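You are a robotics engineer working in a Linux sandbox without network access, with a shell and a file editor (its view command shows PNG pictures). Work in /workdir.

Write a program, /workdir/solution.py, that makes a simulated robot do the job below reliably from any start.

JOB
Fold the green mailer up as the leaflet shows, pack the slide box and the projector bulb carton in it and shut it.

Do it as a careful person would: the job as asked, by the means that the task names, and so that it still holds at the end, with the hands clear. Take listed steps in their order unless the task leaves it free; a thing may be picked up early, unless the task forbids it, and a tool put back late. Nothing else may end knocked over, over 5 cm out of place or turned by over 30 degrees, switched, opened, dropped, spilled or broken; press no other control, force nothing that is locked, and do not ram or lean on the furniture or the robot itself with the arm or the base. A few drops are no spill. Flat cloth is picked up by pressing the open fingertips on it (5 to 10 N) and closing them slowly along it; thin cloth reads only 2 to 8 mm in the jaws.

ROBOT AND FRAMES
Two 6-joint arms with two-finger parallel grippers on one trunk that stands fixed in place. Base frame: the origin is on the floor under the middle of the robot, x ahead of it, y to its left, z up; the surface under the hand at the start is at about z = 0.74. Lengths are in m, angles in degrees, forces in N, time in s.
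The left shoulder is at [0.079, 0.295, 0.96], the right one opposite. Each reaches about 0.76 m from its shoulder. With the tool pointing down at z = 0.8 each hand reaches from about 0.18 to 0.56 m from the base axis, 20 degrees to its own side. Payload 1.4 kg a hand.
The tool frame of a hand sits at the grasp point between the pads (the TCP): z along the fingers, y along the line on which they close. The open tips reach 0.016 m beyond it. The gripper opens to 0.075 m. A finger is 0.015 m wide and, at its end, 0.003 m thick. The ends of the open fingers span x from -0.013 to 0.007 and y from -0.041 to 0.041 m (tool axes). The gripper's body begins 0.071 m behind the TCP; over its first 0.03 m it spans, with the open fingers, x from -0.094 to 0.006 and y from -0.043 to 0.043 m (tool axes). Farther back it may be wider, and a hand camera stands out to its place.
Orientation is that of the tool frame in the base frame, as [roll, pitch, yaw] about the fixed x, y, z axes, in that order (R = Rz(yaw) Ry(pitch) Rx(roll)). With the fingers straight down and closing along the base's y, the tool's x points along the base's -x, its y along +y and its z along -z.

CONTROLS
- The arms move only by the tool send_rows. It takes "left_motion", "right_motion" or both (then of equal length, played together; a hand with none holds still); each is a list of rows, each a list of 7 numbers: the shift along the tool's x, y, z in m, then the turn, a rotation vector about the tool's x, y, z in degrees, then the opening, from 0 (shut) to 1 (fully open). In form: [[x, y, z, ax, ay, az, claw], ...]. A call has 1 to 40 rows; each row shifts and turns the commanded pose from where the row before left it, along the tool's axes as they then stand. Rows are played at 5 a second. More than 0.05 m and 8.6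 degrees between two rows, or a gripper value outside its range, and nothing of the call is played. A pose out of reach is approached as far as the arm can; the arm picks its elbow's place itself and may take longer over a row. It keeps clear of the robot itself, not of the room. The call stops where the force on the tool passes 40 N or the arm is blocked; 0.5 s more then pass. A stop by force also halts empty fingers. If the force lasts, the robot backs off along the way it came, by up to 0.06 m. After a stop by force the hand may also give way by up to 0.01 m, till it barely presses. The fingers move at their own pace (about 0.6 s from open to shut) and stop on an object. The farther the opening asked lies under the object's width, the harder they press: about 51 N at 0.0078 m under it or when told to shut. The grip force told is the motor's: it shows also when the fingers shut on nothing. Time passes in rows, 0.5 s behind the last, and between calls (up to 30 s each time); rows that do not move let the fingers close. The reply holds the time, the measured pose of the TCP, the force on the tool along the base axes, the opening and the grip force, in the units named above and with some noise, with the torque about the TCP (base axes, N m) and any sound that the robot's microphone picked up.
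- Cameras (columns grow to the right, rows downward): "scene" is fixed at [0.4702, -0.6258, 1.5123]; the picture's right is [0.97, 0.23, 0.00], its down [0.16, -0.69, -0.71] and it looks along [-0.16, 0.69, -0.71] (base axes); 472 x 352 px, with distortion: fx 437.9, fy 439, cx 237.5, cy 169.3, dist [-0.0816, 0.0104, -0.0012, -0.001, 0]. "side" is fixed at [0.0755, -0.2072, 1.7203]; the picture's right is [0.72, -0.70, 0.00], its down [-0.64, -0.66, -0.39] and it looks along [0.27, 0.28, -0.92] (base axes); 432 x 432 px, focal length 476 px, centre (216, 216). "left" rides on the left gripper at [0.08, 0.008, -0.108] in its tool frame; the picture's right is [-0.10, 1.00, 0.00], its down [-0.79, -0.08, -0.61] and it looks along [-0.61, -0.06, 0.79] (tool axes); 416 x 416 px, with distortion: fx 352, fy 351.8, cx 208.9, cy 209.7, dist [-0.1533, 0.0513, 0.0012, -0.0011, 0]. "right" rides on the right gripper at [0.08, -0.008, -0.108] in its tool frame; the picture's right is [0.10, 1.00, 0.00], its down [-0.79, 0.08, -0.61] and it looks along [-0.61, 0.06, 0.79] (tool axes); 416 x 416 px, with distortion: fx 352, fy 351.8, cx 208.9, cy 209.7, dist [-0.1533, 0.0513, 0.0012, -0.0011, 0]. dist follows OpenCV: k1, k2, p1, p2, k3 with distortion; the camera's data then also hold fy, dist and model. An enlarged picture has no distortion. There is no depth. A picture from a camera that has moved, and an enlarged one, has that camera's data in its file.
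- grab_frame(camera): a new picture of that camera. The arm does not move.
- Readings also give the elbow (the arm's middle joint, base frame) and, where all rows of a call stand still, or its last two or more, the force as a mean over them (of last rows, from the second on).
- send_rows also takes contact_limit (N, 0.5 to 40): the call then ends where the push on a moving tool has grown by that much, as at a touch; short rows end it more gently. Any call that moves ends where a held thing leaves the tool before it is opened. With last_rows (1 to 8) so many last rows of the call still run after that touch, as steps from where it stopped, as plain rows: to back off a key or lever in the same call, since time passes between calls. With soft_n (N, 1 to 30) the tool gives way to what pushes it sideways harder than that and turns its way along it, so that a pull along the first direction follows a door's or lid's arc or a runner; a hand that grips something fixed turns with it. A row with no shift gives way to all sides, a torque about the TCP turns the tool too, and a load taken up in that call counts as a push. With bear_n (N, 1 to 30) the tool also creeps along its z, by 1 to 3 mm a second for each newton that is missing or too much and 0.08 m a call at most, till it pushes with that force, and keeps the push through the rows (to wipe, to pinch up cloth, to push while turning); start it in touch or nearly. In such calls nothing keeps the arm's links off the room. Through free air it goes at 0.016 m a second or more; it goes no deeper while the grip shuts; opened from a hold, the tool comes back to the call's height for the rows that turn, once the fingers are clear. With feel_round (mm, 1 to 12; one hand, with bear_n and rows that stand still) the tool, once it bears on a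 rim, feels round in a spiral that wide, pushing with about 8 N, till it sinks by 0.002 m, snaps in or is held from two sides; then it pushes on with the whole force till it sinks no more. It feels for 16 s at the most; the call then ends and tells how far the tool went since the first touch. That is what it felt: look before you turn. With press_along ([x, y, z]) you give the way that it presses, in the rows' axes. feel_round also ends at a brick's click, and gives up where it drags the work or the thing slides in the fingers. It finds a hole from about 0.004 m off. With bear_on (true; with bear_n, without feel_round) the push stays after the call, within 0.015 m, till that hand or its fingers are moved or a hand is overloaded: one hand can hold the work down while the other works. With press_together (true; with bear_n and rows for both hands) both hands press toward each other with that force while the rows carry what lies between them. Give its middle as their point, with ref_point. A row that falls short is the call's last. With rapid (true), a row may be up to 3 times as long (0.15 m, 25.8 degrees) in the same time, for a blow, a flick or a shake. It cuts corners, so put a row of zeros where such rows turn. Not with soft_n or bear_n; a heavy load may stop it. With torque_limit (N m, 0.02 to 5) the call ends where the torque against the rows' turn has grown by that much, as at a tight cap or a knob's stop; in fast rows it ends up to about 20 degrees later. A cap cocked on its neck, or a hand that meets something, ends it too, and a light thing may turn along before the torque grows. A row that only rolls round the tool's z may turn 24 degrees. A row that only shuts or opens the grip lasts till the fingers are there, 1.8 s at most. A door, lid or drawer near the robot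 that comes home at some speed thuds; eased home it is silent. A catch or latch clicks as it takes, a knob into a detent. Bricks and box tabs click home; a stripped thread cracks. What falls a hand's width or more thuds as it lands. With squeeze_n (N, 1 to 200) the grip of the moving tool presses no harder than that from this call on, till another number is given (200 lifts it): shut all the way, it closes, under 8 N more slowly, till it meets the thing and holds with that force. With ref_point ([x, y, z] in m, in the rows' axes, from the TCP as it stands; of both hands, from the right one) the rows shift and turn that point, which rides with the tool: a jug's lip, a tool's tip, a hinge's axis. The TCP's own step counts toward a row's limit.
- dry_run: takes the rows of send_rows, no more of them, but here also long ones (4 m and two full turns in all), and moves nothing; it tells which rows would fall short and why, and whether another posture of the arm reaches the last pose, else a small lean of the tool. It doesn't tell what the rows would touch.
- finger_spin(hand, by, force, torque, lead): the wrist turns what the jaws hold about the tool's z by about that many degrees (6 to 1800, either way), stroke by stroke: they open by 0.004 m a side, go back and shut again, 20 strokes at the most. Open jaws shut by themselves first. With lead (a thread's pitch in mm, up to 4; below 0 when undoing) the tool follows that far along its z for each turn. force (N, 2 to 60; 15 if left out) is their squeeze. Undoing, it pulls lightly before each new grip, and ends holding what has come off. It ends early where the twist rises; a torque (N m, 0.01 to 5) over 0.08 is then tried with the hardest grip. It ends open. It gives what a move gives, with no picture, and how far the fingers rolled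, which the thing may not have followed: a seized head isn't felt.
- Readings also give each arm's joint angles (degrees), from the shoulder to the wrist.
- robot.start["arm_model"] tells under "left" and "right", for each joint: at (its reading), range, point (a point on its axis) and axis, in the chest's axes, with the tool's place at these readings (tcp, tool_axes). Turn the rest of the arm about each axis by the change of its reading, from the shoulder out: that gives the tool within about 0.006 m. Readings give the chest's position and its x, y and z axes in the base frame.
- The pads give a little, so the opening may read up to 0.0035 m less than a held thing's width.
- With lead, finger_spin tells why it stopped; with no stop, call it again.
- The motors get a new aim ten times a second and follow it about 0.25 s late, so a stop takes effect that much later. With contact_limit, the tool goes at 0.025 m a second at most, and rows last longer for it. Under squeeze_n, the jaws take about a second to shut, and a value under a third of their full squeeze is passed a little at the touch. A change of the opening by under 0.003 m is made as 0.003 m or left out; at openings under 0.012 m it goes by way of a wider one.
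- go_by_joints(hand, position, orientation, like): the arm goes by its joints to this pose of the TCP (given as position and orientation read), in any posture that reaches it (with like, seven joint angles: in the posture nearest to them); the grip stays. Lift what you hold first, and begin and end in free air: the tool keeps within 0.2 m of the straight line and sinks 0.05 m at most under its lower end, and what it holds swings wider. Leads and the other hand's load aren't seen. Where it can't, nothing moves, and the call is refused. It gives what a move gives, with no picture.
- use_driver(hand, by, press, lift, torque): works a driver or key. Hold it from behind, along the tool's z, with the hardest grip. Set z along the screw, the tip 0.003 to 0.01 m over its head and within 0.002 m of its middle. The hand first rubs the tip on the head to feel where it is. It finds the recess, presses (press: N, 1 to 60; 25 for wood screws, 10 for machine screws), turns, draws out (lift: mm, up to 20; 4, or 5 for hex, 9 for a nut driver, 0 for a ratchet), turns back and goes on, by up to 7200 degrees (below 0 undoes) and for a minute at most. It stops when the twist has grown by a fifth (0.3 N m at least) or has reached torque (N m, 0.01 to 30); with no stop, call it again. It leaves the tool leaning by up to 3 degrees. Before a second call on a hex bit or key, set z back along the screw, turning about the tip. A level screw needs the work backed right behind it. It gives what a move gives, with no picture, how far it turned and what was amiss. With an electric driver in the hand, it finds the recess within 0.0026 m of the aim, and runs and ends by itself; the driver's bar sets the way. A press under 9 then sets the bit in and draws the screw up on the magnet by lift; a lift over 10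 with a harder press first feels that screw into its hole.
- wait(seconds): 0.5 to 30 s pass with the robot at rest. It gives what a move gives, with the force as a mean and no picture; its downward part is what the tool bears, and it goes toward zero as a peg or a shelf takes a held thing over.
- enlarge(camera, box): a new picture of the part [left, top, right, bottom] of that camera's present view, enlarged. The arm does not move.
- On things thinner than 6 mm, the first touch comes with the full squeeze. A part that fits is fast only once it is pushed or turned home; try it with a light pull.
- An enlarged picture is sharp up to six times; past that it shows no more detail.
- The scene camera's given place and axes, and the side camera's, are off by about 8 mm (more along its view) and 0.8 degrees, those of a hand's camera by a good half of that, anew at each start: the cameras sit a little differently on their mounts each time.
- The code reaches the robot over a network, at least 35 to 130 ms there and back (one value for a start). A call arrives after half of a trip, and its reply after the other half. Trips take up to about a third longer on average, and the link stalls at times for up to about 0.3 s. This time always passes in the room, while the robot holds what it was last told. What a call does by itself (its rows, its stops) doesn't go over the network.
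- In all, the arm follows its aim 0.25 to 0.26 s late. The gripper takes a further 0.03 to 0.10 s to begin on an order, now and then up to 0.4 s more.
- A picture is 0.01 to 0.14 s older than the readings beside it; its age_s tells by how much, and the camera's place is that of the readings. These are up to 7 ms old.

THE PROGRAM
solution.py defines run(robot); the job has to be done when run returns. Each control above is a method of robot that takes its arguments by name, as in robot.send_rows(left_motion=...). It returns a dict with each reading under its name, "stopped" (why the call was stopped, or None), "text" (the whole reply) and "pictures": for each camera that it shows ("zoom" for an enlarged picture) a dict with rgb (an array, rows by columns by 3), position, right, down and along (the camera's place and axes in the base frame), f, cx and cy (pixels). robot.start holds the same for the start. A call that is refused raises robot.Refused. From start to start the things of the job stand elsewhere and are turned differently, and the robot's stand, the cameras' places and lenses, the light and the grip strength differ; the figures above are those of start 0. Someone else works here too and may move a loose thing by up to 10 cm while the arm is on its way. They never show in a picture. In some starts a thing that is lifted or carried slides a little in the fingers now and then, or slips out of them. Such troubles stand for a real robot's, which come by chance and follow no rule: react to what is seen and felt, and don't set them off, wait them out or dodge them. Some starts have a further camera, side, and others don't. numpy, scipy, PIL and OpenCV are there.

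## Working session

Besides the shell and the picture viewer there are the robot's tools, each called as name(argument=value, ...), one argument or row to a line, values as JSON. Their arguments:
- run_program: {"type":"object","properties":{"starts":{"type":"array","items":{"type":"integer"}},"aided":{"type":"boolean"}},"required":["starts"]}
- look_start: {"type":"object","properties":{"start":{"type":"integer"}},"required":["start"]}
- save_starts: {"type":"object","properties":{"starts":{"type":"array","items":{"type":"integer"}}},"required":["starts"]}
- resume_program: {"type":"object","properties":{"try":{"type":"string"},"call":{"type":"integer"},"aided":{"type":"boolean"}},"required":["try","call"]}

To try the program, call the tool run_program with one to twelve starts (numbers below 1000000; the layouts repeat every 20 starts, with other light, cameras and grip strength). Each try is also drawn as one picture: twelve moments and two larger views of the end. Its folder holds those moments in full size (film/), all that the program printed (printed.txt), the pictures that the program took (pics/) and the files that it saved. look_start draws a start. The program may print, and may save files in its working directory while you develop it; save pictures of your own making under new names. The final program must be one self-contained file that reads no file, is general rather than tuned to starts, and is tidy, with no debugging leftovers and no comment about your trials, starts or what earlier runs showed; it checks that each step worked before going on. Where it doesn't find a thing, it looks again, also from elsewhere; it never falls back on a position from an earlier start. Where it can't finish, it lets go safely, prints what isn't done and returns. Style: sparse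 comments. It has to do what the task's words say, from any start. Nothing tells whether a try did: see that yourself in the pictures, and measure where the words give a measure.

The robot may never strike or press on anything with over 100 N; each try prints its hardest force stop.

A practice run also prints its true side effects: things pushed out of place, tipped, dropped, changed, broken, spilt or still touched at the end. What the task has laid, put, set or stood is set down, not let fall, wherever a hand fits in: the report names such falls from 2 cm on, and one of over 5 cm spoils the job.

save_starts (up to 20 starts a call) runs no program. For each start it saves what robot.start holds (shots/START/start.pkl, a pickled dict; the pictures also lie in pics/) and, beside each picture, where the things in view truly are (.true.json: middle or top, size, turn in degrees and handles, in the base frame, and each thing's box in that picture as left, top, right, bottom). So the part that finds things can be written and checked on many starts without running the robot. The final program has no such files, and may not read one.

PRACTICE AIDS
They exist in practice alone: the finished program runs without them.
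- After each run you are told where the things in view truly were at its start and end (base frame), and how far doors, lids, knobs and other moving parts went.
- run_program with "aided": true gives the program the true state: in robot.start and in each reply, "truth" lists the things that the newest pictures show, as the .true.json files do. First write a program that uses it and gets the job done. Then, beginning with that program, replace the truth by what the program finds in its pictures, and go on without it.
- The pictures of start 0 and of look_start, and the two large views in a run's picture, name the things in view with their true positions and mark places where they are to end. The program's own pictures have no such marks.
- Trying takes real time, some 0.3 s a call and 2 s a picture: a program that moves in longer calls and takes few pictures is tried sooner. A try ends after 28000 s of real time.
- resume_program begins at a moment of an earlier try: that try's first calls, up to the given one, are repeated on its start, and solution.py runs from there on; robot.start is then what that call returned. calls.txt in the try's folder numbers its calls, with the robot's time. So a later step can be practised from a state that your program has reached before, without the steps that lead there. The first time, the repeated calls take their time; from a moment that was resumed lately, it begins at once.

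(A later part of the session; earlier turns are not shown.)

```bash
cd /workdir && cat exp.py; for s in 141 150 158; do echo "### $s"; awk '$1=="=="&&$2=="lid_flaps"{p=1} p{print}' runs/149_start$s/log.txt | cut -c1-200; done
```

```text
LAY = {0: [0.27, 0.08], 1: [0.289, -0.032], 2: [0.349, 0.02], 3: [0.31, -0.07], 4: [0.392, -0.016], 5: [0.377, 0.095], 6: [0.283, 0.184], 7: [0.281, 0.054], 8: [0.279, -0.001], 9: [0.37, 0.002], 10: [0.383, -0.015], 11: [0.34, -0.076], 12: [0.323, 0.011], 13: [0.3, 0.042], 14: [0.294, 0.06], 15: [0.316, 0.019], 16: [0.414, -0.036], 17: [0.283, 0.124], 18: [0.336, -0.103], 19: [0.247, -0.025]}

INJ = {}
def once(key, *lays):
    if INJ['lay'] in lays and key not in INJ:
        INJ[key] = 1
        print('INJECT', key)
        return True
import sys
_sweep = Job.sweep_in
def sweep_in(self, side):
    _sweep(self, side)
    if once('sweep', *((2, 3, 4) if side == 'right' else (5, 9, 12))):
        raise Trouble('injected')
Job.sweep_in = sweep_in
_lift, _behind = Job.lift_back, behind
def lift_back(self):
    if self.frame[0, 3] > 0.29 and once('ear', 0, 1, 2):
        more = {0: 20, 1: 15, 2: 12}[INJ['lay']]
        globals()['behind'] = lambda e, d, r, v, o: _behind(e, d, r, v + more * (v < 68), o)
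    try:
        _lift(self)
    finally:
        globals()['behind'] = _behind
Job.lift_back = lift_back
_pinch = Job.pinch
def pinch(self, side, force):
    who = sys._getframe(1).f_code.co_name
    if once('pinch', {'over_back': 3, 'pinch_front': 7, 'pinch_lid': 4}[who]):
        self.move(side, Goal(self.arms[side].aim @ pose(-0.045 * Z)), step=0.02)
    _pinch(self, side, force)
Job.pinch = pinch
_lay, _pp = Job.lay_lid, panel_poses
def lay_lid(self):
    import sys
    if once('miss', 1, 18, 10):
        globals()['panel_poses'] = lambda f, a: _pp(f, {**a, 'tuck': min(a['tuck'], 85)} if sys._getframe(1).f_code.co_name == 'fork' else a)
    try:
        spot = _lay(self)
    finally:
        globals()['panel_poses'] = _pp
    if once('alarm', 14, 7, 0):
        raise Trouble('injected')
    return spot
Job.lay_lid = lay_lid
_see = Job.see
_begin = begin
def begin(robot, cls):
    done = _begin(robot, cls)
    c = RB.truth.get('green mailer', {}).get('centre', (9, 9))[:2]
    INJ['lay'] = min(LAY, key=lambda k: np.hypot(*np.subtract(LAY[k], c)))
    print('layout', INJ['lay'])
    return done
_go = Arms.go
def go(self, *a, **k):
    if RB.n > 730:
        print('CUT OFF')
        raise RuntimeError('cut off')
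    return _go(self, *a, **k)
Arms.go = go
### 141
== lid_flaps 492 t=772
INJECT miss
engaged l [36 4 162] e [4 2 -7] g41.6 
lid 6 118 l [29 4 162] e [5 3 -8] g38.7 
 @499 lay_lid [367 4] 1   li=8 tu=98 Rto=86/83 Rin=93/96
lid 6 125 l [28 4 164] e [2 4 -7] g35.6 
 @503 lay_lid [367 5] 1   li=7 tu=97 Rin=93?
lid 6 132 l [28 4 165] e [2 4 -7] g35.6 
 @507 lay_lid [367 5] 1   li=7 tu=97
lid 25 139 l [-5 4 152] e [1 4 -8] g35.6 
 @510 lay_lid [367 7] 0   li=25 tu=96
lid 45 139 l [-31 4 128] e [-6 7 -14] g35.8 
 @514 lay_lid [365 10] 0   li=52 tu=86
laid l [-47 4 96] e [-7 11 -23] g35.6 
 @518 lay_lid [366 14] -1   li=79 tu=68
Drawing back, as the tuck may have missed the box.
 @527 locate [382 7] 4   li=45? Lto=86? Lin=93? Rto=86?
 @532 locate [382 8] 4   li=45? tu=57? Lto=86/82 Lin=93/97 Rto=86/83 Rin=93/96
push (np.float64(46.79163443598754), 62, 0.5) l [-21 4 123] e [-1 2 -3] g68.0 
push (60, 72, 2.5) l [-30 4 102] e [6 3 -2] g65.0 
push (68, 86, 4) l [-32 4 88] e [7 1 2] g58.3 
push (66, 97, 5) l [-29 4 91] e [17 3 9] g52.6 
push (56, 106, 5.5) l [-21 4 104] e [29 5 14] g49.7 
push (46, 113, 5.5) l [-12 4 115] e [30 7 8] g46.6 
engaged l [-15 4 113] e [-2 12 -14] g34.6 
lid 46 118 l [-15 4 113] e [-2 12 -14] g34.6 
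 @546 lay_lid [355 17] 7 E[-3 5 1]  li=68 tu=68/57 Rin=93?
lid 46 125 l [-13 4 112] e [-6 14 -17] g31.5 
 @549 lay_lid [347 19] 10 E[-2 5 1]  li=70/76 tu=68/57
lid 46 132 l [-11 4 111] e [-6 15 -18] g28.4 
 @553 lay_lid [347 17] 10   li=70/78 tu=68/57
laid l [-21 4 89] e [2 8 -4] g25.0 
 @557 lay_lid [352 12] 10   fr=89 li=86 tu=58/46
Drawing back, as the tuck may have missed the box.
 @567 locate [352 9] 11   li=52? tu=58? Lto=86? Lin=93? Rto=86?
 @572 locate [350 10] 11   li=53? tu=46? Lto=86/82 Lin=93/97 Rto=86/83 Rin=93/96
push (np.float64(54.71727635191022), 62, 0.5) l [-27 4 112] e [-1 2 -4] g70.9 
push (60, 72, 2.5) l [-30 4 102] e [6 4 -3] g65.2 
push (68, 86, 4) l [-32 4 88] e [8 2 -0] g59.2 
push (66, 97, 5) l [-29 4 91] e [6 1 -0] g53.6 
push (56, 106, 5.5) l [-21 4 104] e [26 5 9] g47.7 
push (46, 113, 5.5) l [-12 4 115] e [27 8 4] g44.6 
engaged l [-15 4 113] e [-1 16 -15] g34.6 
lid 46 118 l [-15 4 113] e [-1 16 -15] g34.6 
 @586 lay_lid [326 16] 12 E[-2 4 1]  li=70 tu=68/57 Rin=93?
lid 46 125 l [-13 4 112] e [-4 18 -19] g31.7 
 @590 lay_lid [326 14] 12   li=70/78 tu=68/57
lid 46 132 l [-11 4 111] e [-6 18 -20] g28.4 
 @594 lay_lid [326 14] 12   li=70/79 tu=68/57
laid l [-21 4 89] e [3 8 -4] g25.0 
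 @598 lay_lid [330 9] 13   li=86 tu=58/46
Drawing back, as the tuck may have missed the box.
 @608 locate [332 8] 13   li=54? tu=58? Lto=86? Lin=93? Rto=86?
 @613 locate [329 8] 13   li=54? tu=46? Lto=86/82 Lin=93/97 Rto=86/83 Rin=93/96
TROUBLE the lid does not stay shut
### 150
== lid_flaps 525 t=745
INJECT miss
engaged l [35 4 162] e [4 1 -7] g40.6 
lid 6 118 l [28 4 162] e [4 0 -7] g37.8 
 @532 lay_lid [368 2] 0   li=5 tu=99
lid 6 125 l [28 4 164] e [3 2 -8] g37.8 
 @536 lay_lid [368 2] 0   li=6 tu=98
lid 6 132 l [28 4 165] e [2 1 -8] g34.7 
 @540 lay_lid [368 2] 0   li=5 tu=98
lid 26 139 l [-5 4 152] e [2 1 -6] g34.7 
 @544 lay_lid [367 2] 0   li=24 tu=97
lid 45 139 l [-31 4 128] e [-5 5 -12] g35.0 
 @548 lay_lid [366 5] 1   li=51 tu=86
laid l [-47 4 96] e [-7 9 -20] g34.7 
 @552 lay_lid [365 7] -1   li=78 tu=70
Drawing back, as the tuck may have missed the box.
 @562 locate [380 1] 4   li=46? Lto=86? Lin=93?
 @567 locate [378 2] 4   li=43? tu=59? Lto=86/81 Lin=93/98
push (np.float64(45.157635424167374), 62, 0.5) l [-20 4 126] e [1 -1 -1] g66.8 
push (60, 72, 2.5) l [-30 4 102] e [4 2 -2] g66.8 
push (68, 86, 4) l [-32 4 88] e [5 3 -0] g58.1 
push (66, 97, 5) l [-29 4 91] e [2 3 -2] g52.8 
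push (56, 106, 5.5) l [-21 4 104] e [3 4 -2] g50.0 
push (46, 113, 5.5) l [-12 4 115] e [8 3 2] g44.4 
engaged l [-15 4 113] e [-13 12 -17] g32.9 
lid 46 118 l [-15 4 113] e [-13 12 -17] g32.9 
 @582 lay_lid [385 10] -0   li=68 tu=79
lid 46 125 l [-13 4 112] e [-13 11 -19] g32.9 
 @586 lay_lid [399 13] -5   li=70 tu=73
lid 46 132 l [-11 4 111] e [-16 11 -24] g29.7 
 @590 lay_lid [414 13] -12   li=70/73 tu=69
laid l [-21 4 89] e [-11 6 -19] g23.8 
 @594 lay_lid [431 6] -17   li=86 tu=68
Drawing back, as the tuck may have missed the box.
 @605 locate [447 -2] -15   li=50? Lto=86? Lin=93?
 @611 locate [444 -1] -15   li=50? tu=62? Lto=86/81 Lin=93/99
push (np.float64(52.42528239792596), 62, 0.5) l [-25 4 115] e [1 1 -1] g71.7 
push (60, 72, 2.5) l [-30 4 102] e [4 1 -2] g65.8 
push (68, 86, 4) l [-32 4 88] e [5 3 -1] g59.2 
push (66, 97, 5) l [-29 4 91] e [2 3 -2] g53.2 
push (56, 106, 5.5) l [-21 4 104] e [3 3 -1] g47.9 
push (46, 113, 5.5) l [-12 4 115] e [8 3 4] g45.1 
engaged l [-15 4 113] e [-16 6 -21] g34.7 
lid 46 118 l [-15 4 113] e [-16 6 -21] g34.7 
 @627 lay_lid [451 -2] -17   li=70 tu=73
lid 46 125 l [-13 4 112] e [-17 7 -22] g31.5 
 @632 lay_lid [459 -5] -20   li=70 tu=74
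lid 46 132 l [-11 4 111] e [-19 6 -26] g28.7 
 @637 lay_lid [469 -10] -22   li=70/75 tu=71
laid l [-21 4 89] e [-12 2 -20] g25.5 
 @642 lay_lid [484 -19] -25   li=85 tu=69
Drawing back, as the tuck may have missed the box.
 @653 locate [499 -28] -24   li=52? Lto=86? Lin=93?
 @659 locate [497 -28] -24   li=52? tu=62? Lto=86/80 Lin=93/99
TROUBLE the lid does not stay shut
### 158
== lid_flaps 560 t=862
INJECT miss
engaged l [34 4 162] e [3 1 -6] g41.8 
lid 6 118 l [28 4 162] e [4 1 -6] g39.0 
 @567 lay_lid [368 1] 0   li=8 tu=98
lid 6 125 l [27 4 164] e [0 4 -7] g36.0 
 @572 lay_lid [367 1] 0   li=7 tu=99
lid 6 132 l [27 4 165] e [1 4 -7] g36.0 
 @577 lay_lid [367 0] 0   li=7 tu=99
lid 26 139 l [-5 4 152] e [2 3 -6] g36.0 
 @581 lay_lid [365 2] 1   li=24 tu=100
lid 45 139 l [-31 4 128] e [-6 6 -10] g36.0 
 @585 lay_lid [363 7] 1   li=50 tu=89
laid l [-47 4 96] e [-8 9 -18] g36.0 
 @589 lay_lid [363 7] 0   li=77 tu=69
Drawing back, as the tuck may have missed the box.
 @599 locate [376 5] 4  s0.5 li=47? Lto=86? Lin=93? Rwi=100? Rto=86? Rin=93?
 @605 locate [376 5] 3   li=44 tu=59 Lto=86/80 Lin=93/99 Rwi=100/94 Rto=86/94 Rin=93/85
push (np.float64(46.32083070983534), 62, 0.5) l [-21 4 124] e [-2 -1 2] g68.0 
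push (60, 72, 2.5) l [-30 4 102] e [3 1 0] g65.0 
push (68, 86, 4) l [-32 4 88] e [4 1 3] g59.2 
push (66, 97, 5) l [-29 4 91] e [16 -1 13] g52.7 
push (56, 106, 5.5) l [-21 4 104] e [28 3 18] g49.8 
push (46, 113, 5.5) l [-12 4 115] e [28 5 11] g46.7 
engaged l [-15 4 113] e [-4 9 -11] g34.5 
lid 46 118 l [-15 4 113] e [-5 9 -11] g34.5 
 @620 lay_lid [349 7] 7   li=69 tu=68/59
lid 46 125 l [-13 4 112] e [-6 13 -14] g31.5 
 @624 lay_lid [344 9] 9   li=70/75 tu=68/59
lid 46 132 l [-11 4 111] e [-6 15 -14] g28.5 
 @628 lay_lid [344 8] 9   li=70/76 tu=68/59
laid l [-21 4 89] e [-0 7 -3] g25.0 
 @632 lay_lid [345 7] 10 E[-4 1 1]  fr=89 li=87 tu=58/47
Drawing back, as the tuck may have missed the box.
 @643 locate [344 5] 11   li=57? tu=58? Lto=86? Lin=93? Rwi=100? Rto=86? Rin=93?
 @649 locate [343 5] 11   li=53 tu=47 Lto=86/80 Lin=93/99 Rwi=100/94 Rto=86/94 Rin=93/86
push (np.float64(55.09291582112635), 62, 0.5) l [-27 4 111] e [-2 0 0] g72.0 
push (60, 72, 2.5) l [-30 4 102] e [5 3 1] g66.0 
push (68, 86, 4) l [-32 4 88] e [6 2 3] g60.2 
push (66, 97, 5) l [-29 4 91] e [4 1 2] g53.7 
push (56, 106, 5.5) l [-21 4 104] e [23 4 10] g47.8 
push (46, 113, 5.5) l [-12 4 115] e [25 5 9] g44.7 
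engaged l [-15 4 113] e [-2 12 -10] g34.8 
lid 46 118 l [-15 4 113] e [-2 12 -10] g34.8 
 @664 lay_lid [318 3] 9   li=69 tu=68/59
lid 46 125 l [-13 4 112] e [-5 17 -15] g31.5 
 @668 lay_lid [319 2] 9   li=70/77 tu=68/59
lid 46 132 l [-11 4 111] e [-6 17 -17] g28.5 
 @672 lay_lid [319 2] 9   li=70/78 tu=68/59
laid l [-21 4 89] e [2 8 -3] g25.3 
 @676 lay_lid [320 2] 10   li=86 tu=58/49
Drawing back, as the tuck may have missed the box.
 @687 locate [321 2] 10   li=59? tu=58? Lto=86? Lin=93? Rwi=100? Rto=86? Rin=93?
 @693 locate [319 2] 10   li=54 tu=49 Lto=86/80 Lin=93/99 Rwi=100/94 Rto=86/93 Rin=93/86
TROUBLE the lid does not stay shut
```

```bash
cd /workdir; cat src/devkit.py; cat src/model.py
```

```text
import pickle, glob, os, builtins


def print(*a, **k):
    with open('log.txt', 'a') as f:
        builtins.print(*a, **k, file=f)


class Counted:
    def __init__(self, robot, n=0):
        self.robot, self.n, self.start, self.Refused, self.time = robot, n, robot.start, robot.Refused, robot.start['time']
        self.truth = {t['name']: t for t in robot.start.get('truth', [])}

    def __getattr__(self, name):
        def call(**k):
            self.n += 1
            r = getattr(self.robot, name)(**k)
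            self.time = r.get('time', self.time)
            if name in ('grab_frame', 'enlarge'):
                self.truth.update({t['name']: t for t in r.get('truth', [])})
            else:
                self.truth = {}
            return r
        return call


_init = View.__init__
def _keep(self, *a):
    _init(self, *a)
    self.args = a
View.__init__ = _keep


def nick(n):
    return "".join(w[0].upper() if w in ("left", "right") else w[:2] for w in n.split())


def f3(v, k=1000):
    return "[" + " ".join(f"{x*k:.0f}" for x in v) + "]"


def true_frame():
    t = RB.truth.get("green mailer")
    return t and pose([*t["centre"][:2], 0.7415], rot(Z, (t["yaw"] + 180) % 180 - 90))


def true_angles():
    return {t["name"][13:].replace(" wall top", " top").replace(" wall", "").replace("lid wing", "wing").replace(" flap", "").replace("lid tuck", "tuck"): t["now"]
            for t in RB.truth.values() if "now" in t and t["name"].startswith("green mailer ")}


def true_item(name):
    return next((pose([*t["centre"][:2], t["centre"][2] - .0095], rot(Z, t["yaw"])) for n, t in RB.truth.items() if n.endswith(name) and 'goal' not in n), None)


def gauge():
    return JOB.__dict__.get('gauge', np.eye(4))


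def log(tag, s=None):
    if s is None:
        return print(tag)
    a, Mi = JOB.arms[s], inv(JOB.frame)
    print(tag, s[0], f3(at(Mi @ a.aim, TIP)), 'e', f3(at(Mi @ a.true(), TIP) - at(Mi @ a.aim, TIP)), f'g{a.opening*1000:.1f}', f3(a.force, 1) if np.linalg.norm(a.force) > 22 else '')


def log_stop(stopped, orders):
    import sys
    f, names = sys._getframe(1), []
    while f:
        names.append(f'{f.f_code.co_name}'); f = f.f_back
    print('STOP', stopped[8:80], '<'.join(names[2:6]), *[f"{s[0]} {f3(at(inv(JOB.frame) @ a.true(), TIP))} F{f3(a.force, 1)} q{f3(a.q, 1)}" for s, a in JOB.arms.arm.items() if s in orders])


def log_shot(s, on=True):
    if on:
        v = JOB.eyes.grab(s)
        cv2.imwrite(f'shot_{RB.n:03d}.png', np.uint8(v.rgb[:, :, ::-1].clip(0, 255)))


def log_lean(n):
    if n > 7:
        print(f'~{n}', end=' ')


def log_see(views, frame, B, doubt, share):
    import sys
    F, A, before = true_frame(), true_angles(), (JOB.frame, JOB.angle)
    last = JOB.__dict__.setdefault('shown', dict.fromkeys(CREASES, 0.0))
    s = ' '.join(f"{nick(c)}={B[c]:.0f}" + (f"/{A[c]:.0f}" if c in A and abs(A[c] - B[c]) > 2.5 else '' if c in A else '?')
                 for c in CREASES if c in doubt or abs(A.get(c, B[c]) - last[c]) > 2.5 or abs(A.get(c, B[c]) - B[c]) > 12)
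    last.update({c: A.get(c, B[c]) for c in CREASES if c in doubt or abs(A.get(c, B[c]) - last[c]) > 2.5})
    e = '' if F is None else misfit(gauge() @ F, frame)[[0, 1, 5]] * (1000, 1000, 1)
    f = sys._getframe(2)
    print(f' @{RB.n} {f.f_code.co_name}', f3(frame[:2, 3]), f'{swing(X, frame[:3, 0], Z):.0f}', ('E' + f3(e, 1)) if len(e) and np.abs(e).max() > 3.5 else '', f's{share:.1f}' if share < .55 else '', s)
    pickle.dump(([v.args for v in views], before, doubt, frame, B, RB.truth, gauge()), open(f'see_{RB.n:03d}.pkl', 'wb'))


def log_item(views, name, near, T, score):
    G = true_item(name)
    e = None if G is None or T is None else misfit(gauge() @ G, T)
    print(f' @{RB.n} item', name[:5], f'{score:.2f}', None if T is None else f3(T[:3, 3]), '' if e is None else f3([*e[:3] * 1000, (e[5] + 90) % 180 - 90], 1))
    pickle.dump(([v.args for v in views], name, near, T, RB.truth, gauge()), open(f'item_{RB.n:03d}_{name[:2]}.pkl', 'wb'))


def log_survey(views, chi):
    F = true_frame()
    if F is not None:
        JOB.gauge = JOB.frame @ inv(F)
    print('survey', [sum(v.name == s for v in views) for s in SIDES], len(views), f'chi {np.median(chi):.2f} {chi.max():.2f}', '' if F is None else f3(misfit(F, JOB.frame)[[0, 1, 5]] * (1000, 1000, 1), 1),
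          *[f3(JOB.arms[s].offset, 1) for s in SIDES])


def peek(p=(0, 0, 40), h=.2):
    for n in JOB.eyes.fixed:
        JOB.eyes.zoom(n, at(JOB.frame, mm(*p) + h * np.array(box((-1, 1), (-1, 1), (0,)))))


def save(name):
    arms = JOB.arms
    arms.wait(0.5)
    pickle.dump((RB.n, RB.time, name, {k: v for k, v in JOB.eyes.__dict__.items() if k not in ('robot', 'arms')}, {k: v for k, v in JOB.__dict__.items() if k not in ('arms', 'robot', 'eyes')},
                 {s: {k: v for k, v in arms[s].__dict__.items() if k != 'kin'} for s in SIDES}, MODEL), open(f'cp_{name}.pkl', 'wb'))
    print(f'== {name} {RB.n} t={RB.time:.0f}')


def begin(robot, cls):
    """Returns the name of the last stage that is done."""
    global RB, JOB, MODEL
    done = None
    if robot.start['time'] > 0:
        cks = [pickle.load(open(f, 'rb')) for f in sorted(glob.glob('/workdir/runs/*/cp_*.pkl'), reverse=True)[:900]]
        best = min(cks, key=lambda ck: abs(ck[1] - robot.start['time']) / 10 + 300 * sum(np.abs(ck[5][s]['read'][:3, 3] - robot.start[s + '_position']).max() for s in SIDES))
        print('resuming', best[2], best[0], round(best[1] - robot.start['time'], 2))
        n, _, done, eyes, job, arms, MODEL = best
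        robot.start['arm_model'], robot.start['pictures'] = MODEL, eyes['lens']
        RB = Counted(robot, n)
        JOB = cls(RB)
        JOB.__dict__.update(job)
        JOB.eyes.__dict__.update(eyes)
        for s in SIDES:
            JOB.arms[s].__dict__.update(arms[s])
    else:
        RB, MODEL = Counted(robot), robot.start['arm_model']
        JOB = cls(RB)
    return done


def run(robot):
    done = begin(robot, Job)
    stages = [s.__name__ for _, s in STEPS]
    stages = stages[stages.index(done) + 1:] if done else stages
    try:
        for name in stages[:stages.index(LAST) + 1] if LAST in stages else stages:
            getattr(JOB, name)()
            save(name)
    except Trouble as e:
        print("TROUBLE", e)
        peek()
        JOB.withdraw()




def mm(*v):
    return np.array(v, float) / 1000


HALF = 0.0015


def blank():
    """The mailer's panels as name: (parent, hinge point, hinge axis, outline). Its x points to the lid, its y to the left."""
    def both(*half):
        return mm(*half, *[(u, -v) for u, v in half[::-1]])

    panels = {
        "base": (None, None, None, both((-51.7, 83.3), (51.7, 83.3))),
        "front": ("base", mm(-51.7, 0, 0), Y, both((-106.3, 0.1), (-109.2, 7.1), (-116.3, 10), (-116.3, 80), (-51.7, 80))),
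        "back": ("base", mm(51.7, 0, 0), -Y, both((51.7, 80), (116.7, 80))),
        "lid": ("back", mm(116.7, 0, 0), -Y, both((116.7, 72), (216.5, 72))),
        "tuck": ("lid", mm(216.5, 0, 0), -Y, both((216.5, 67.5), (254.6, 67.5), (264.6, 64.8), (271.9, 57.5), (274.6, 47.5))),
    }
    ear = [(54.8, 80), (54.8, 123.6), (58.5, 127.2), (98.7, 127.2), (113, 101.7), (113.5, 80)]
    wing = [(119.5, 72), (122, 84.3), (126.8, 96.5), (134, 106.6), (145.4, 116.7), (161.6, 128), (190, 128), (208.5, 72)]
    for side, s in (("left", 1), ("right", -1)):
        for name, parent, hinge, outline in (
                ("front ear", "front", 80, [(-u, v) for u, v in ear]),
                ("back ear", "back", 80, ear),
                ("wing", "lid", 72, wing),
                ("outer", "base", 83.3, [(-53, 83.3), (-53, 148.3), (53, 148.3), (53, 83.3)]),
                ("top", side + " outer", 148.3, [(-48.8, 148.3), (-48.7, 155.3), (48.7, 155.3), (48.8, 148.3)]),
                ("inner", side + " top", 155.3, [(-48.7, 155.3), (-46, 218.3), (46, 218.3), (48.7, 155.3)])):
            panels[side + " " + name] = (parent, mm(0, s * hinge, 0), s * X, mm(*outline) * [1, s])
    return panels


PANELS = blank()
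CREASES = list(PANELS)[1:]


def panel_poses(frame, angle):
    out = {"base": frame}
    for name in CREASES:
        parent, point, axis, _ = PANELS[name]
        out[name] = out[parent] @ about(point, axis, angle[name]) if angle.get(name) else out[parent]
    return out
```

```bash
cd /workdir && awk '$1=="=="&&$2=="pack"{p=1} p{print}' runs/149_start144/log.txt | cut -c1-200; cat src/arms.py
```

```text
== pack 544 t=818
INJECT pinch
pinched r [53 -85 151] e [0 -2 1] g2.0 
 @551 pinch_lid [355 5] 0   Lin=93?
over 12 l [42 5 211] e [-17 4 -5] g0.0 
over 46 l [12 5 198] e [-14 9 -15] g0.0 
over 80 l [1 5 175] e [-9 11 -16] g0.0 
over 102 l [5 5 160] e [-5 16 -18] g0.0 
 @561 tuck [350 -20] 7 E[27 -2 -23] s0.1 tu=121/1 Rwi=0/30
Drawing back, as the mailer is not where it should be.
 @571 locate [340 -14] 12 E[18 6 -15] s0.2 tu=120? Lto=86? Rwi=0/16 Rin=93?
 @577 locate [328 -28] 27   tu=2? Rwi=0/16
pinched r [-52 -48 44] e [-1 -0 -2] g2.7 
 @585 pinch_front [327 -25] 28   Lto=86/81 Lin=93/98 Rwi=0/16 Rin=93/98
 @591 bring [369 -2] -0   Rwi=0/16
pinched r [53 -48 125] e [4 -1 25] g2.0 
 @600 pinch_lid [379 17] 8 E[3 -14 1] s0.3 li=-0/4 Lin=93? Rwi=0/8
Drawing back, as the mailer is not where it should be.
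 @610 locate [377 -12] 7 E[1 -42 1] s0.3 li=-0? tu=8? Lin=93/98 Rwi=0? Rto=86? Rin=93?
 @616 locate [372 30] 7   tu=7?
pinched r [-52 -48 44] e [-1 -2 -0] g2.7 
 @624 pinch_front [372 33] 8   Rwi=0/15 Rto=86/81 Rin=93/98
 @630 bring [367 -0] -0   tu=7/1 Rwi=0/15
pinched r [53 -48 125] e [9 1 27] g0.0 
Drawing back, as the fingers have missed the card.
 @644 locate [379 -3] 6 E[1 -43 1] s0.3 tu=8? Rwi=0? Rto=86? Rin=93?
 @650 locate [375 40] 6   tu=5?
pinched r [-52 -48 44] e [-1 -2 -2] g2.7 
 @658 pinch_front [375 43] 6   Rwi=0/16 Rto=86/82 Rin=93/98
 @664 bring [365 -0] -0   tu=5/1 Rwi=0/16
pinched r [53 -48 125] e [7 1 25] g2.0 
 @673 pinch_lid [378 -1] 6 E[2 -35 0] s0.3 li=-0/3 Lin=93? Rwi=0/6
Drawing back, as the mailer is not where it should be.
 @683 locate [374 -6] 5 E[2 -39 1] s0.3 li=-0? tu=8? Lin=93/98 Rwi=0? Rto=86? Rin=93?
 @689 locate [370 33] 5   tu=5?
TROUBLE the crease 'tuck' does not stay folded


STIFF = np.array([80.0, 80, 80, 10, 10, 10])
FLEX = np.array([0, 0.01, 0.16, 0.33, 0, 0])
SLACK = np.array([0.13, 0.36, 0.16, 0.2, 0.23, 0.17])
FULL = 0.075
TIP = mm(0, 0, 16)


class Trouble(Exception):
    pass


class Arm:
    """One arm: turns true poses into commands, and readings into true poses."""

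    def __init__(self, side, start):
        self.side = side
        self.kin = Kin(start["arm_model"][side], np.array(start["chest position"]))
        self.offset, self.stand = np.zeros(6), np.eye(4)
        self.update(start)
        self.gap, self.cmd, self.adrift = self.opening, self.read, False
        self.taken = None  # where the item in the hand came from
        self.resync()
        self.trail = [self.aim]

    def resync(self):
        self.push, self.way = np.zeros((2, 6))
        self.aim = self.true()
        self.aim_q = self.solve(self.aim)[0]

    def update(self, reply):
        s = self.side
        self.read = pose(reply[s + "_position"], Rot.from_euler("xyz", reply[s + "_orientation"], degrees=True).as_matrix())
        self.q = self.kin.solve(self.read)[0]
        self.force = np.array(reply.get(s + "_mean force", reply[s + "_contact_force"]))
        self.opening = reply[s + "_finger_gap"]

    def torques(self, q, push):
        """Joint torques from the arm's weight, and from a push: a force and a torque at the TCP."""
        F, p, a = self.kin.chain(q)
        centres = np.array([p[0], (p[1] + p[2]) / 2, (p[2] + p[3]) / 2, p[4], p[5], at(F, [-0.04, 0, -0.08])])
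        weights = 9.81 * np.array([0, 1.2, 1.0, 0.5, 0.4, 0.7])
        moment = np.cumsum((weights[:, None] * centres)[::-1], 0)[::-1] - np.cumsum(weights[::-1])[::-1, None] * p
        return (a * np.cross(moment, -Z)).sum(1), np.cross(a, F[:3, 3] - p) @ push[:3] + a @ push[3:]

    def bent(self, q):
        return q + FLEX * np.subtract(*self.torques(q, self.push))

    def true_q(self):
        return self.bent(self.q) + self.offset

    def true(self):
        return self.stand @ self.kin.chain(self.true_q())[0]

    def solve(self, T):
        return self.kin.solve(inv(self.stand) @ T)

    def raised(self, T, height):
        """T lifted to that height, or as near it as the arm reaches: a list of one pose or none."""
        lifts = np.arange(height - T[2, 3], 0, -0.02)
        return [P for P in (pose(Z * lift) @ T for lift in lifts) if self.solve(P)[1] > 4][:1]

    def long_roll(self, T):
        """The wrist's roll on the way to T, where it is so long that the shortest turn might go the wrong way round."""
        roll = (self.solve(T)[0] - self.aim_q)[5] * (self.kin.axis[5] @ self.kin.tool[:3, 2])
        return roll if abs(roll) > 130 else 0.0

    def order(self, T, gap, push, tip):
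        """The command that takes the tool to the true pose T, where it pushes with that force. At the end of its reach it leans about its tip."""
        for _ in range(16):
            q, spare = self.solve(T)
            way = np.clip(self.way + (q - self.aim_q) / 0.08, -1, 1)
            weight, load = self.torques(q, push)
            motors = q - self.offset - FLEX * (weight - load) + np.degrees(load / STIFF) + SLACK * way
            motors[5] += np.clip(np.clip(motors[5], self.kin.lo[5] + 2, self.kin.hi[5] - 2) - motors[5], -6, 6)
            cmd = self.kin.chain(motors)[0]
            if spare > -3 and self.kin.solve(cmd)[1] > 1.5:
                break
            T = about(at(T, tip), np.cross(T[:3, 2], (at(T, -10 * TIP) - self.kin.point[0]) * [1, 1, 0]), 1) @ T
        else:
            raise Trouble(f"the {self.side} hand cannot reach {T[:3, 3].round(3)}")
        self.trail = self.trail + [T] if push.any() else [T]
        self.aim, self.aim_q, self.way, self.gap, self.push = T, q, way, gap, push
        return cmd, gap

    def relative(self, orders):
        rows = []
        for cmd, gap in orders:
            D, self.cmd = inv(self.cmd) @ cmd, cmd
            rows.append([*map(float, D[:3, 3]), *map(float, turn_of(D[:3, :3])), float(np.clip(gap / FULL, 0, 1))])
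        return rows


class Goal:
    """A tool pose, an opening and a push; what is None stays. The tool's point tip goes there in a line, and bears the push."""

    def __init__(self, T=None, gap=None, push=None, tip=TIP, twist=0.0):
        self.T, self.gap, self.push, self.tip, self.twist = T, gap, push, tip, twist


class Arms:
    def __init__(self, robot):
        self.robot, self.now, self.clicks = robot, robot.start, 0
        self.arm = {s: Arm(s, robot.start) for s in SIDES}

    def __getitem__(self, side):
        return self.arm[side]

    def listen(self, reply):
        self.clicks += "click" in reply["text"]
        return reply

    def take(self, reply):
        self.now = self.listen(reply)
        for a in self.arm.values():
            a.update(reply)

    def wait(self, seconds):
        self.take(self.robot.wait(seconds=seconds))

    def go(self, paths, step=0.03, turn=7.5, rest=0, **options):
        """Moves the hands through their lists of goals, in step with each other."""
        paths = {s: p if isinstance(p, list) else [p] for s, p in paths.items()}
        plans = {s: copy(self[s]) for s in paths}
        rows = {s: [] for s in paths}
        for k in range(max(map(len, paths.values()))):
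            legs, n = {}, 1
            for s, path in paths.items():
                a, g = plans[s], path[k] if k < len(path) else Goal()
                T = a.aim if g.T is None else g.T
                A, B, roll = a.aim @ pose(g.tip), T @ pose(g.tip), a.long_roll(T)
                push = a.push if g.push is None else np.r_[g.push, np.cross(B[:3, :3] @ g.tip, g.push) + g.twist * Z]
                legs[s] = (A, B, roll, g.tip, np.r_[a.gap, a.push], np.r_[a.gap if g.gap is None else g.gap, push])
                n = max(n, np.linalg.norm(B[:3, 3] - A[:3, 3]) / step, np.linalg.norm(push - a.push) / 5,
                        50 * np.linalg.norm(turn_of(A[:3, :3].T @ blend(A, B, 0.02, roll)[:3, :3])) / turn)
            for f in np.linspace(0, 1, int(np.ceil(n - 1e-6)) + 1)[1:]:
                for s, (A, B, roll, tip, old, new) in legs.items():
                    mix = old + f * (new - old)
                    rows[s].append(plans[s].order(blend(A, B, f, roll) @ pose(-tip), mix[0], mix[1:], tip))
        for s in paths:
            vars(self[s]).update(vars(plans[s]))
        self.play({s: r + r[-1:] * rest for s, r in rows.items()}, **options)
        for a in map(self.arm.get, paths):
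            if a.adrift and not a.push.any() and at(a.aim, TIP)[2] > 0.785:
                self.wait(0.5)
                log('drift')
                a.cmd, a.adrift = a.kin.chain(a.q + SLACK * a.way)[0], False

    def play(self, orders, **options):
        """Sends the commands. A call that ends because a row falls a little short, because card slips from the fingers or at a single jolt, goes on."""
        jolts = 0
        while all(orders.values()):
            passed = {s: [self[s].cmd] + [cmd for cmd, _ in o] for s, o in orders.items()}
            rows = {s + "_motion": self[s].relative(o[:40]) for s, o in orders.items()}
            long = any(np.linalg.norm(r[:3]) > 0.049 or np.linalg.norm(r[3:6]) > 8.5 for rs in rows.values() for r in rs)
            self.take(self.robot.send_rows(**rows, **options, **({"rapid": True} if long else {})))
            stopped, done, fatal = self.now["stopped"], 40, False
            shorts = re.findall(r"(left|right) hand out of reach.*?row (\d+).*?short by ([\d.]+) m and ([\d.]+)", self.now["text"])
            if stopped:
                log_stop(stopped, orders)
                row, slipped = re.search(r"row (\d+)", stopped), "held thing" in stopped
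                done, jolts = int(row[1]) if row else 40, jolts + (0.4 if slipped else 1)
                if slipped:
                    fatal = any(self[s].taken is not None for s in orders)
                    for s in orders:
                        self[s].taken = None
                else:
                    fatal = any(np.linalg.norm(self[s].push[:3]) > 19 for s in orders)
                    done = np.argmin(sum(np.linalg.norm([T[:3, 3] - self[s].read[:3, 3] for T in passed[s][:done]], axis=1) for s in orders))
                fatal |= jolts > 1
                orders = self.resumed({s: o[min(done, len(o) - 1):] for s, o in orders.items()})
            else:
                if shorts:
                    log(f'SHORT {shorts} ' + re.search(r"out of reach(.{0,70})", self.now["text"])[1])
                    done, fatal = int(shorts[0][1]), any(float(m) > 0.02 or float(deg) > 12 for *_, m, deg in shorts)
                    for s in orders:
                        self[s].cmd = passed[s][done]
                for s, _, m, deg in shorts:
                    step = np.linalg.norm(misfit(*passed[s][done - 1:done + 1]).reshape(2, 3), axis=1) @ (500, 1)
                    back = min(1, (500 * float(m) + float(deg)) / (step + 1e-6))
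                    self[s].cmd, self[s].adrift = blend(self[s].cmd, passed[s][done - 1], back), True
                orders = {s: o[done:] for s, o in orders.items()}
            if fatal:
                for s in orders:
                    self[s].resync()
                raise Trouble(f"a move ended early ({stopped or 'out of reach'})")

    def resumed(self, left_over):
        """A stop tells both hands to stay where they are. These orders ease them back into what they were doing."""
        orders, count = {}, max(map(len, left_over.values()))
        for s, a in self.arm.items():
            rest = left_over.get(s, [(a.cmd, a.gap)] * count)
            orders[s] = [(blend(a.read, rest[0][0], f), rest[0][1]) for f in (0.35, 0.7)] + rest
            a.cmd, a.adrift = a.read, True
        return orders
```

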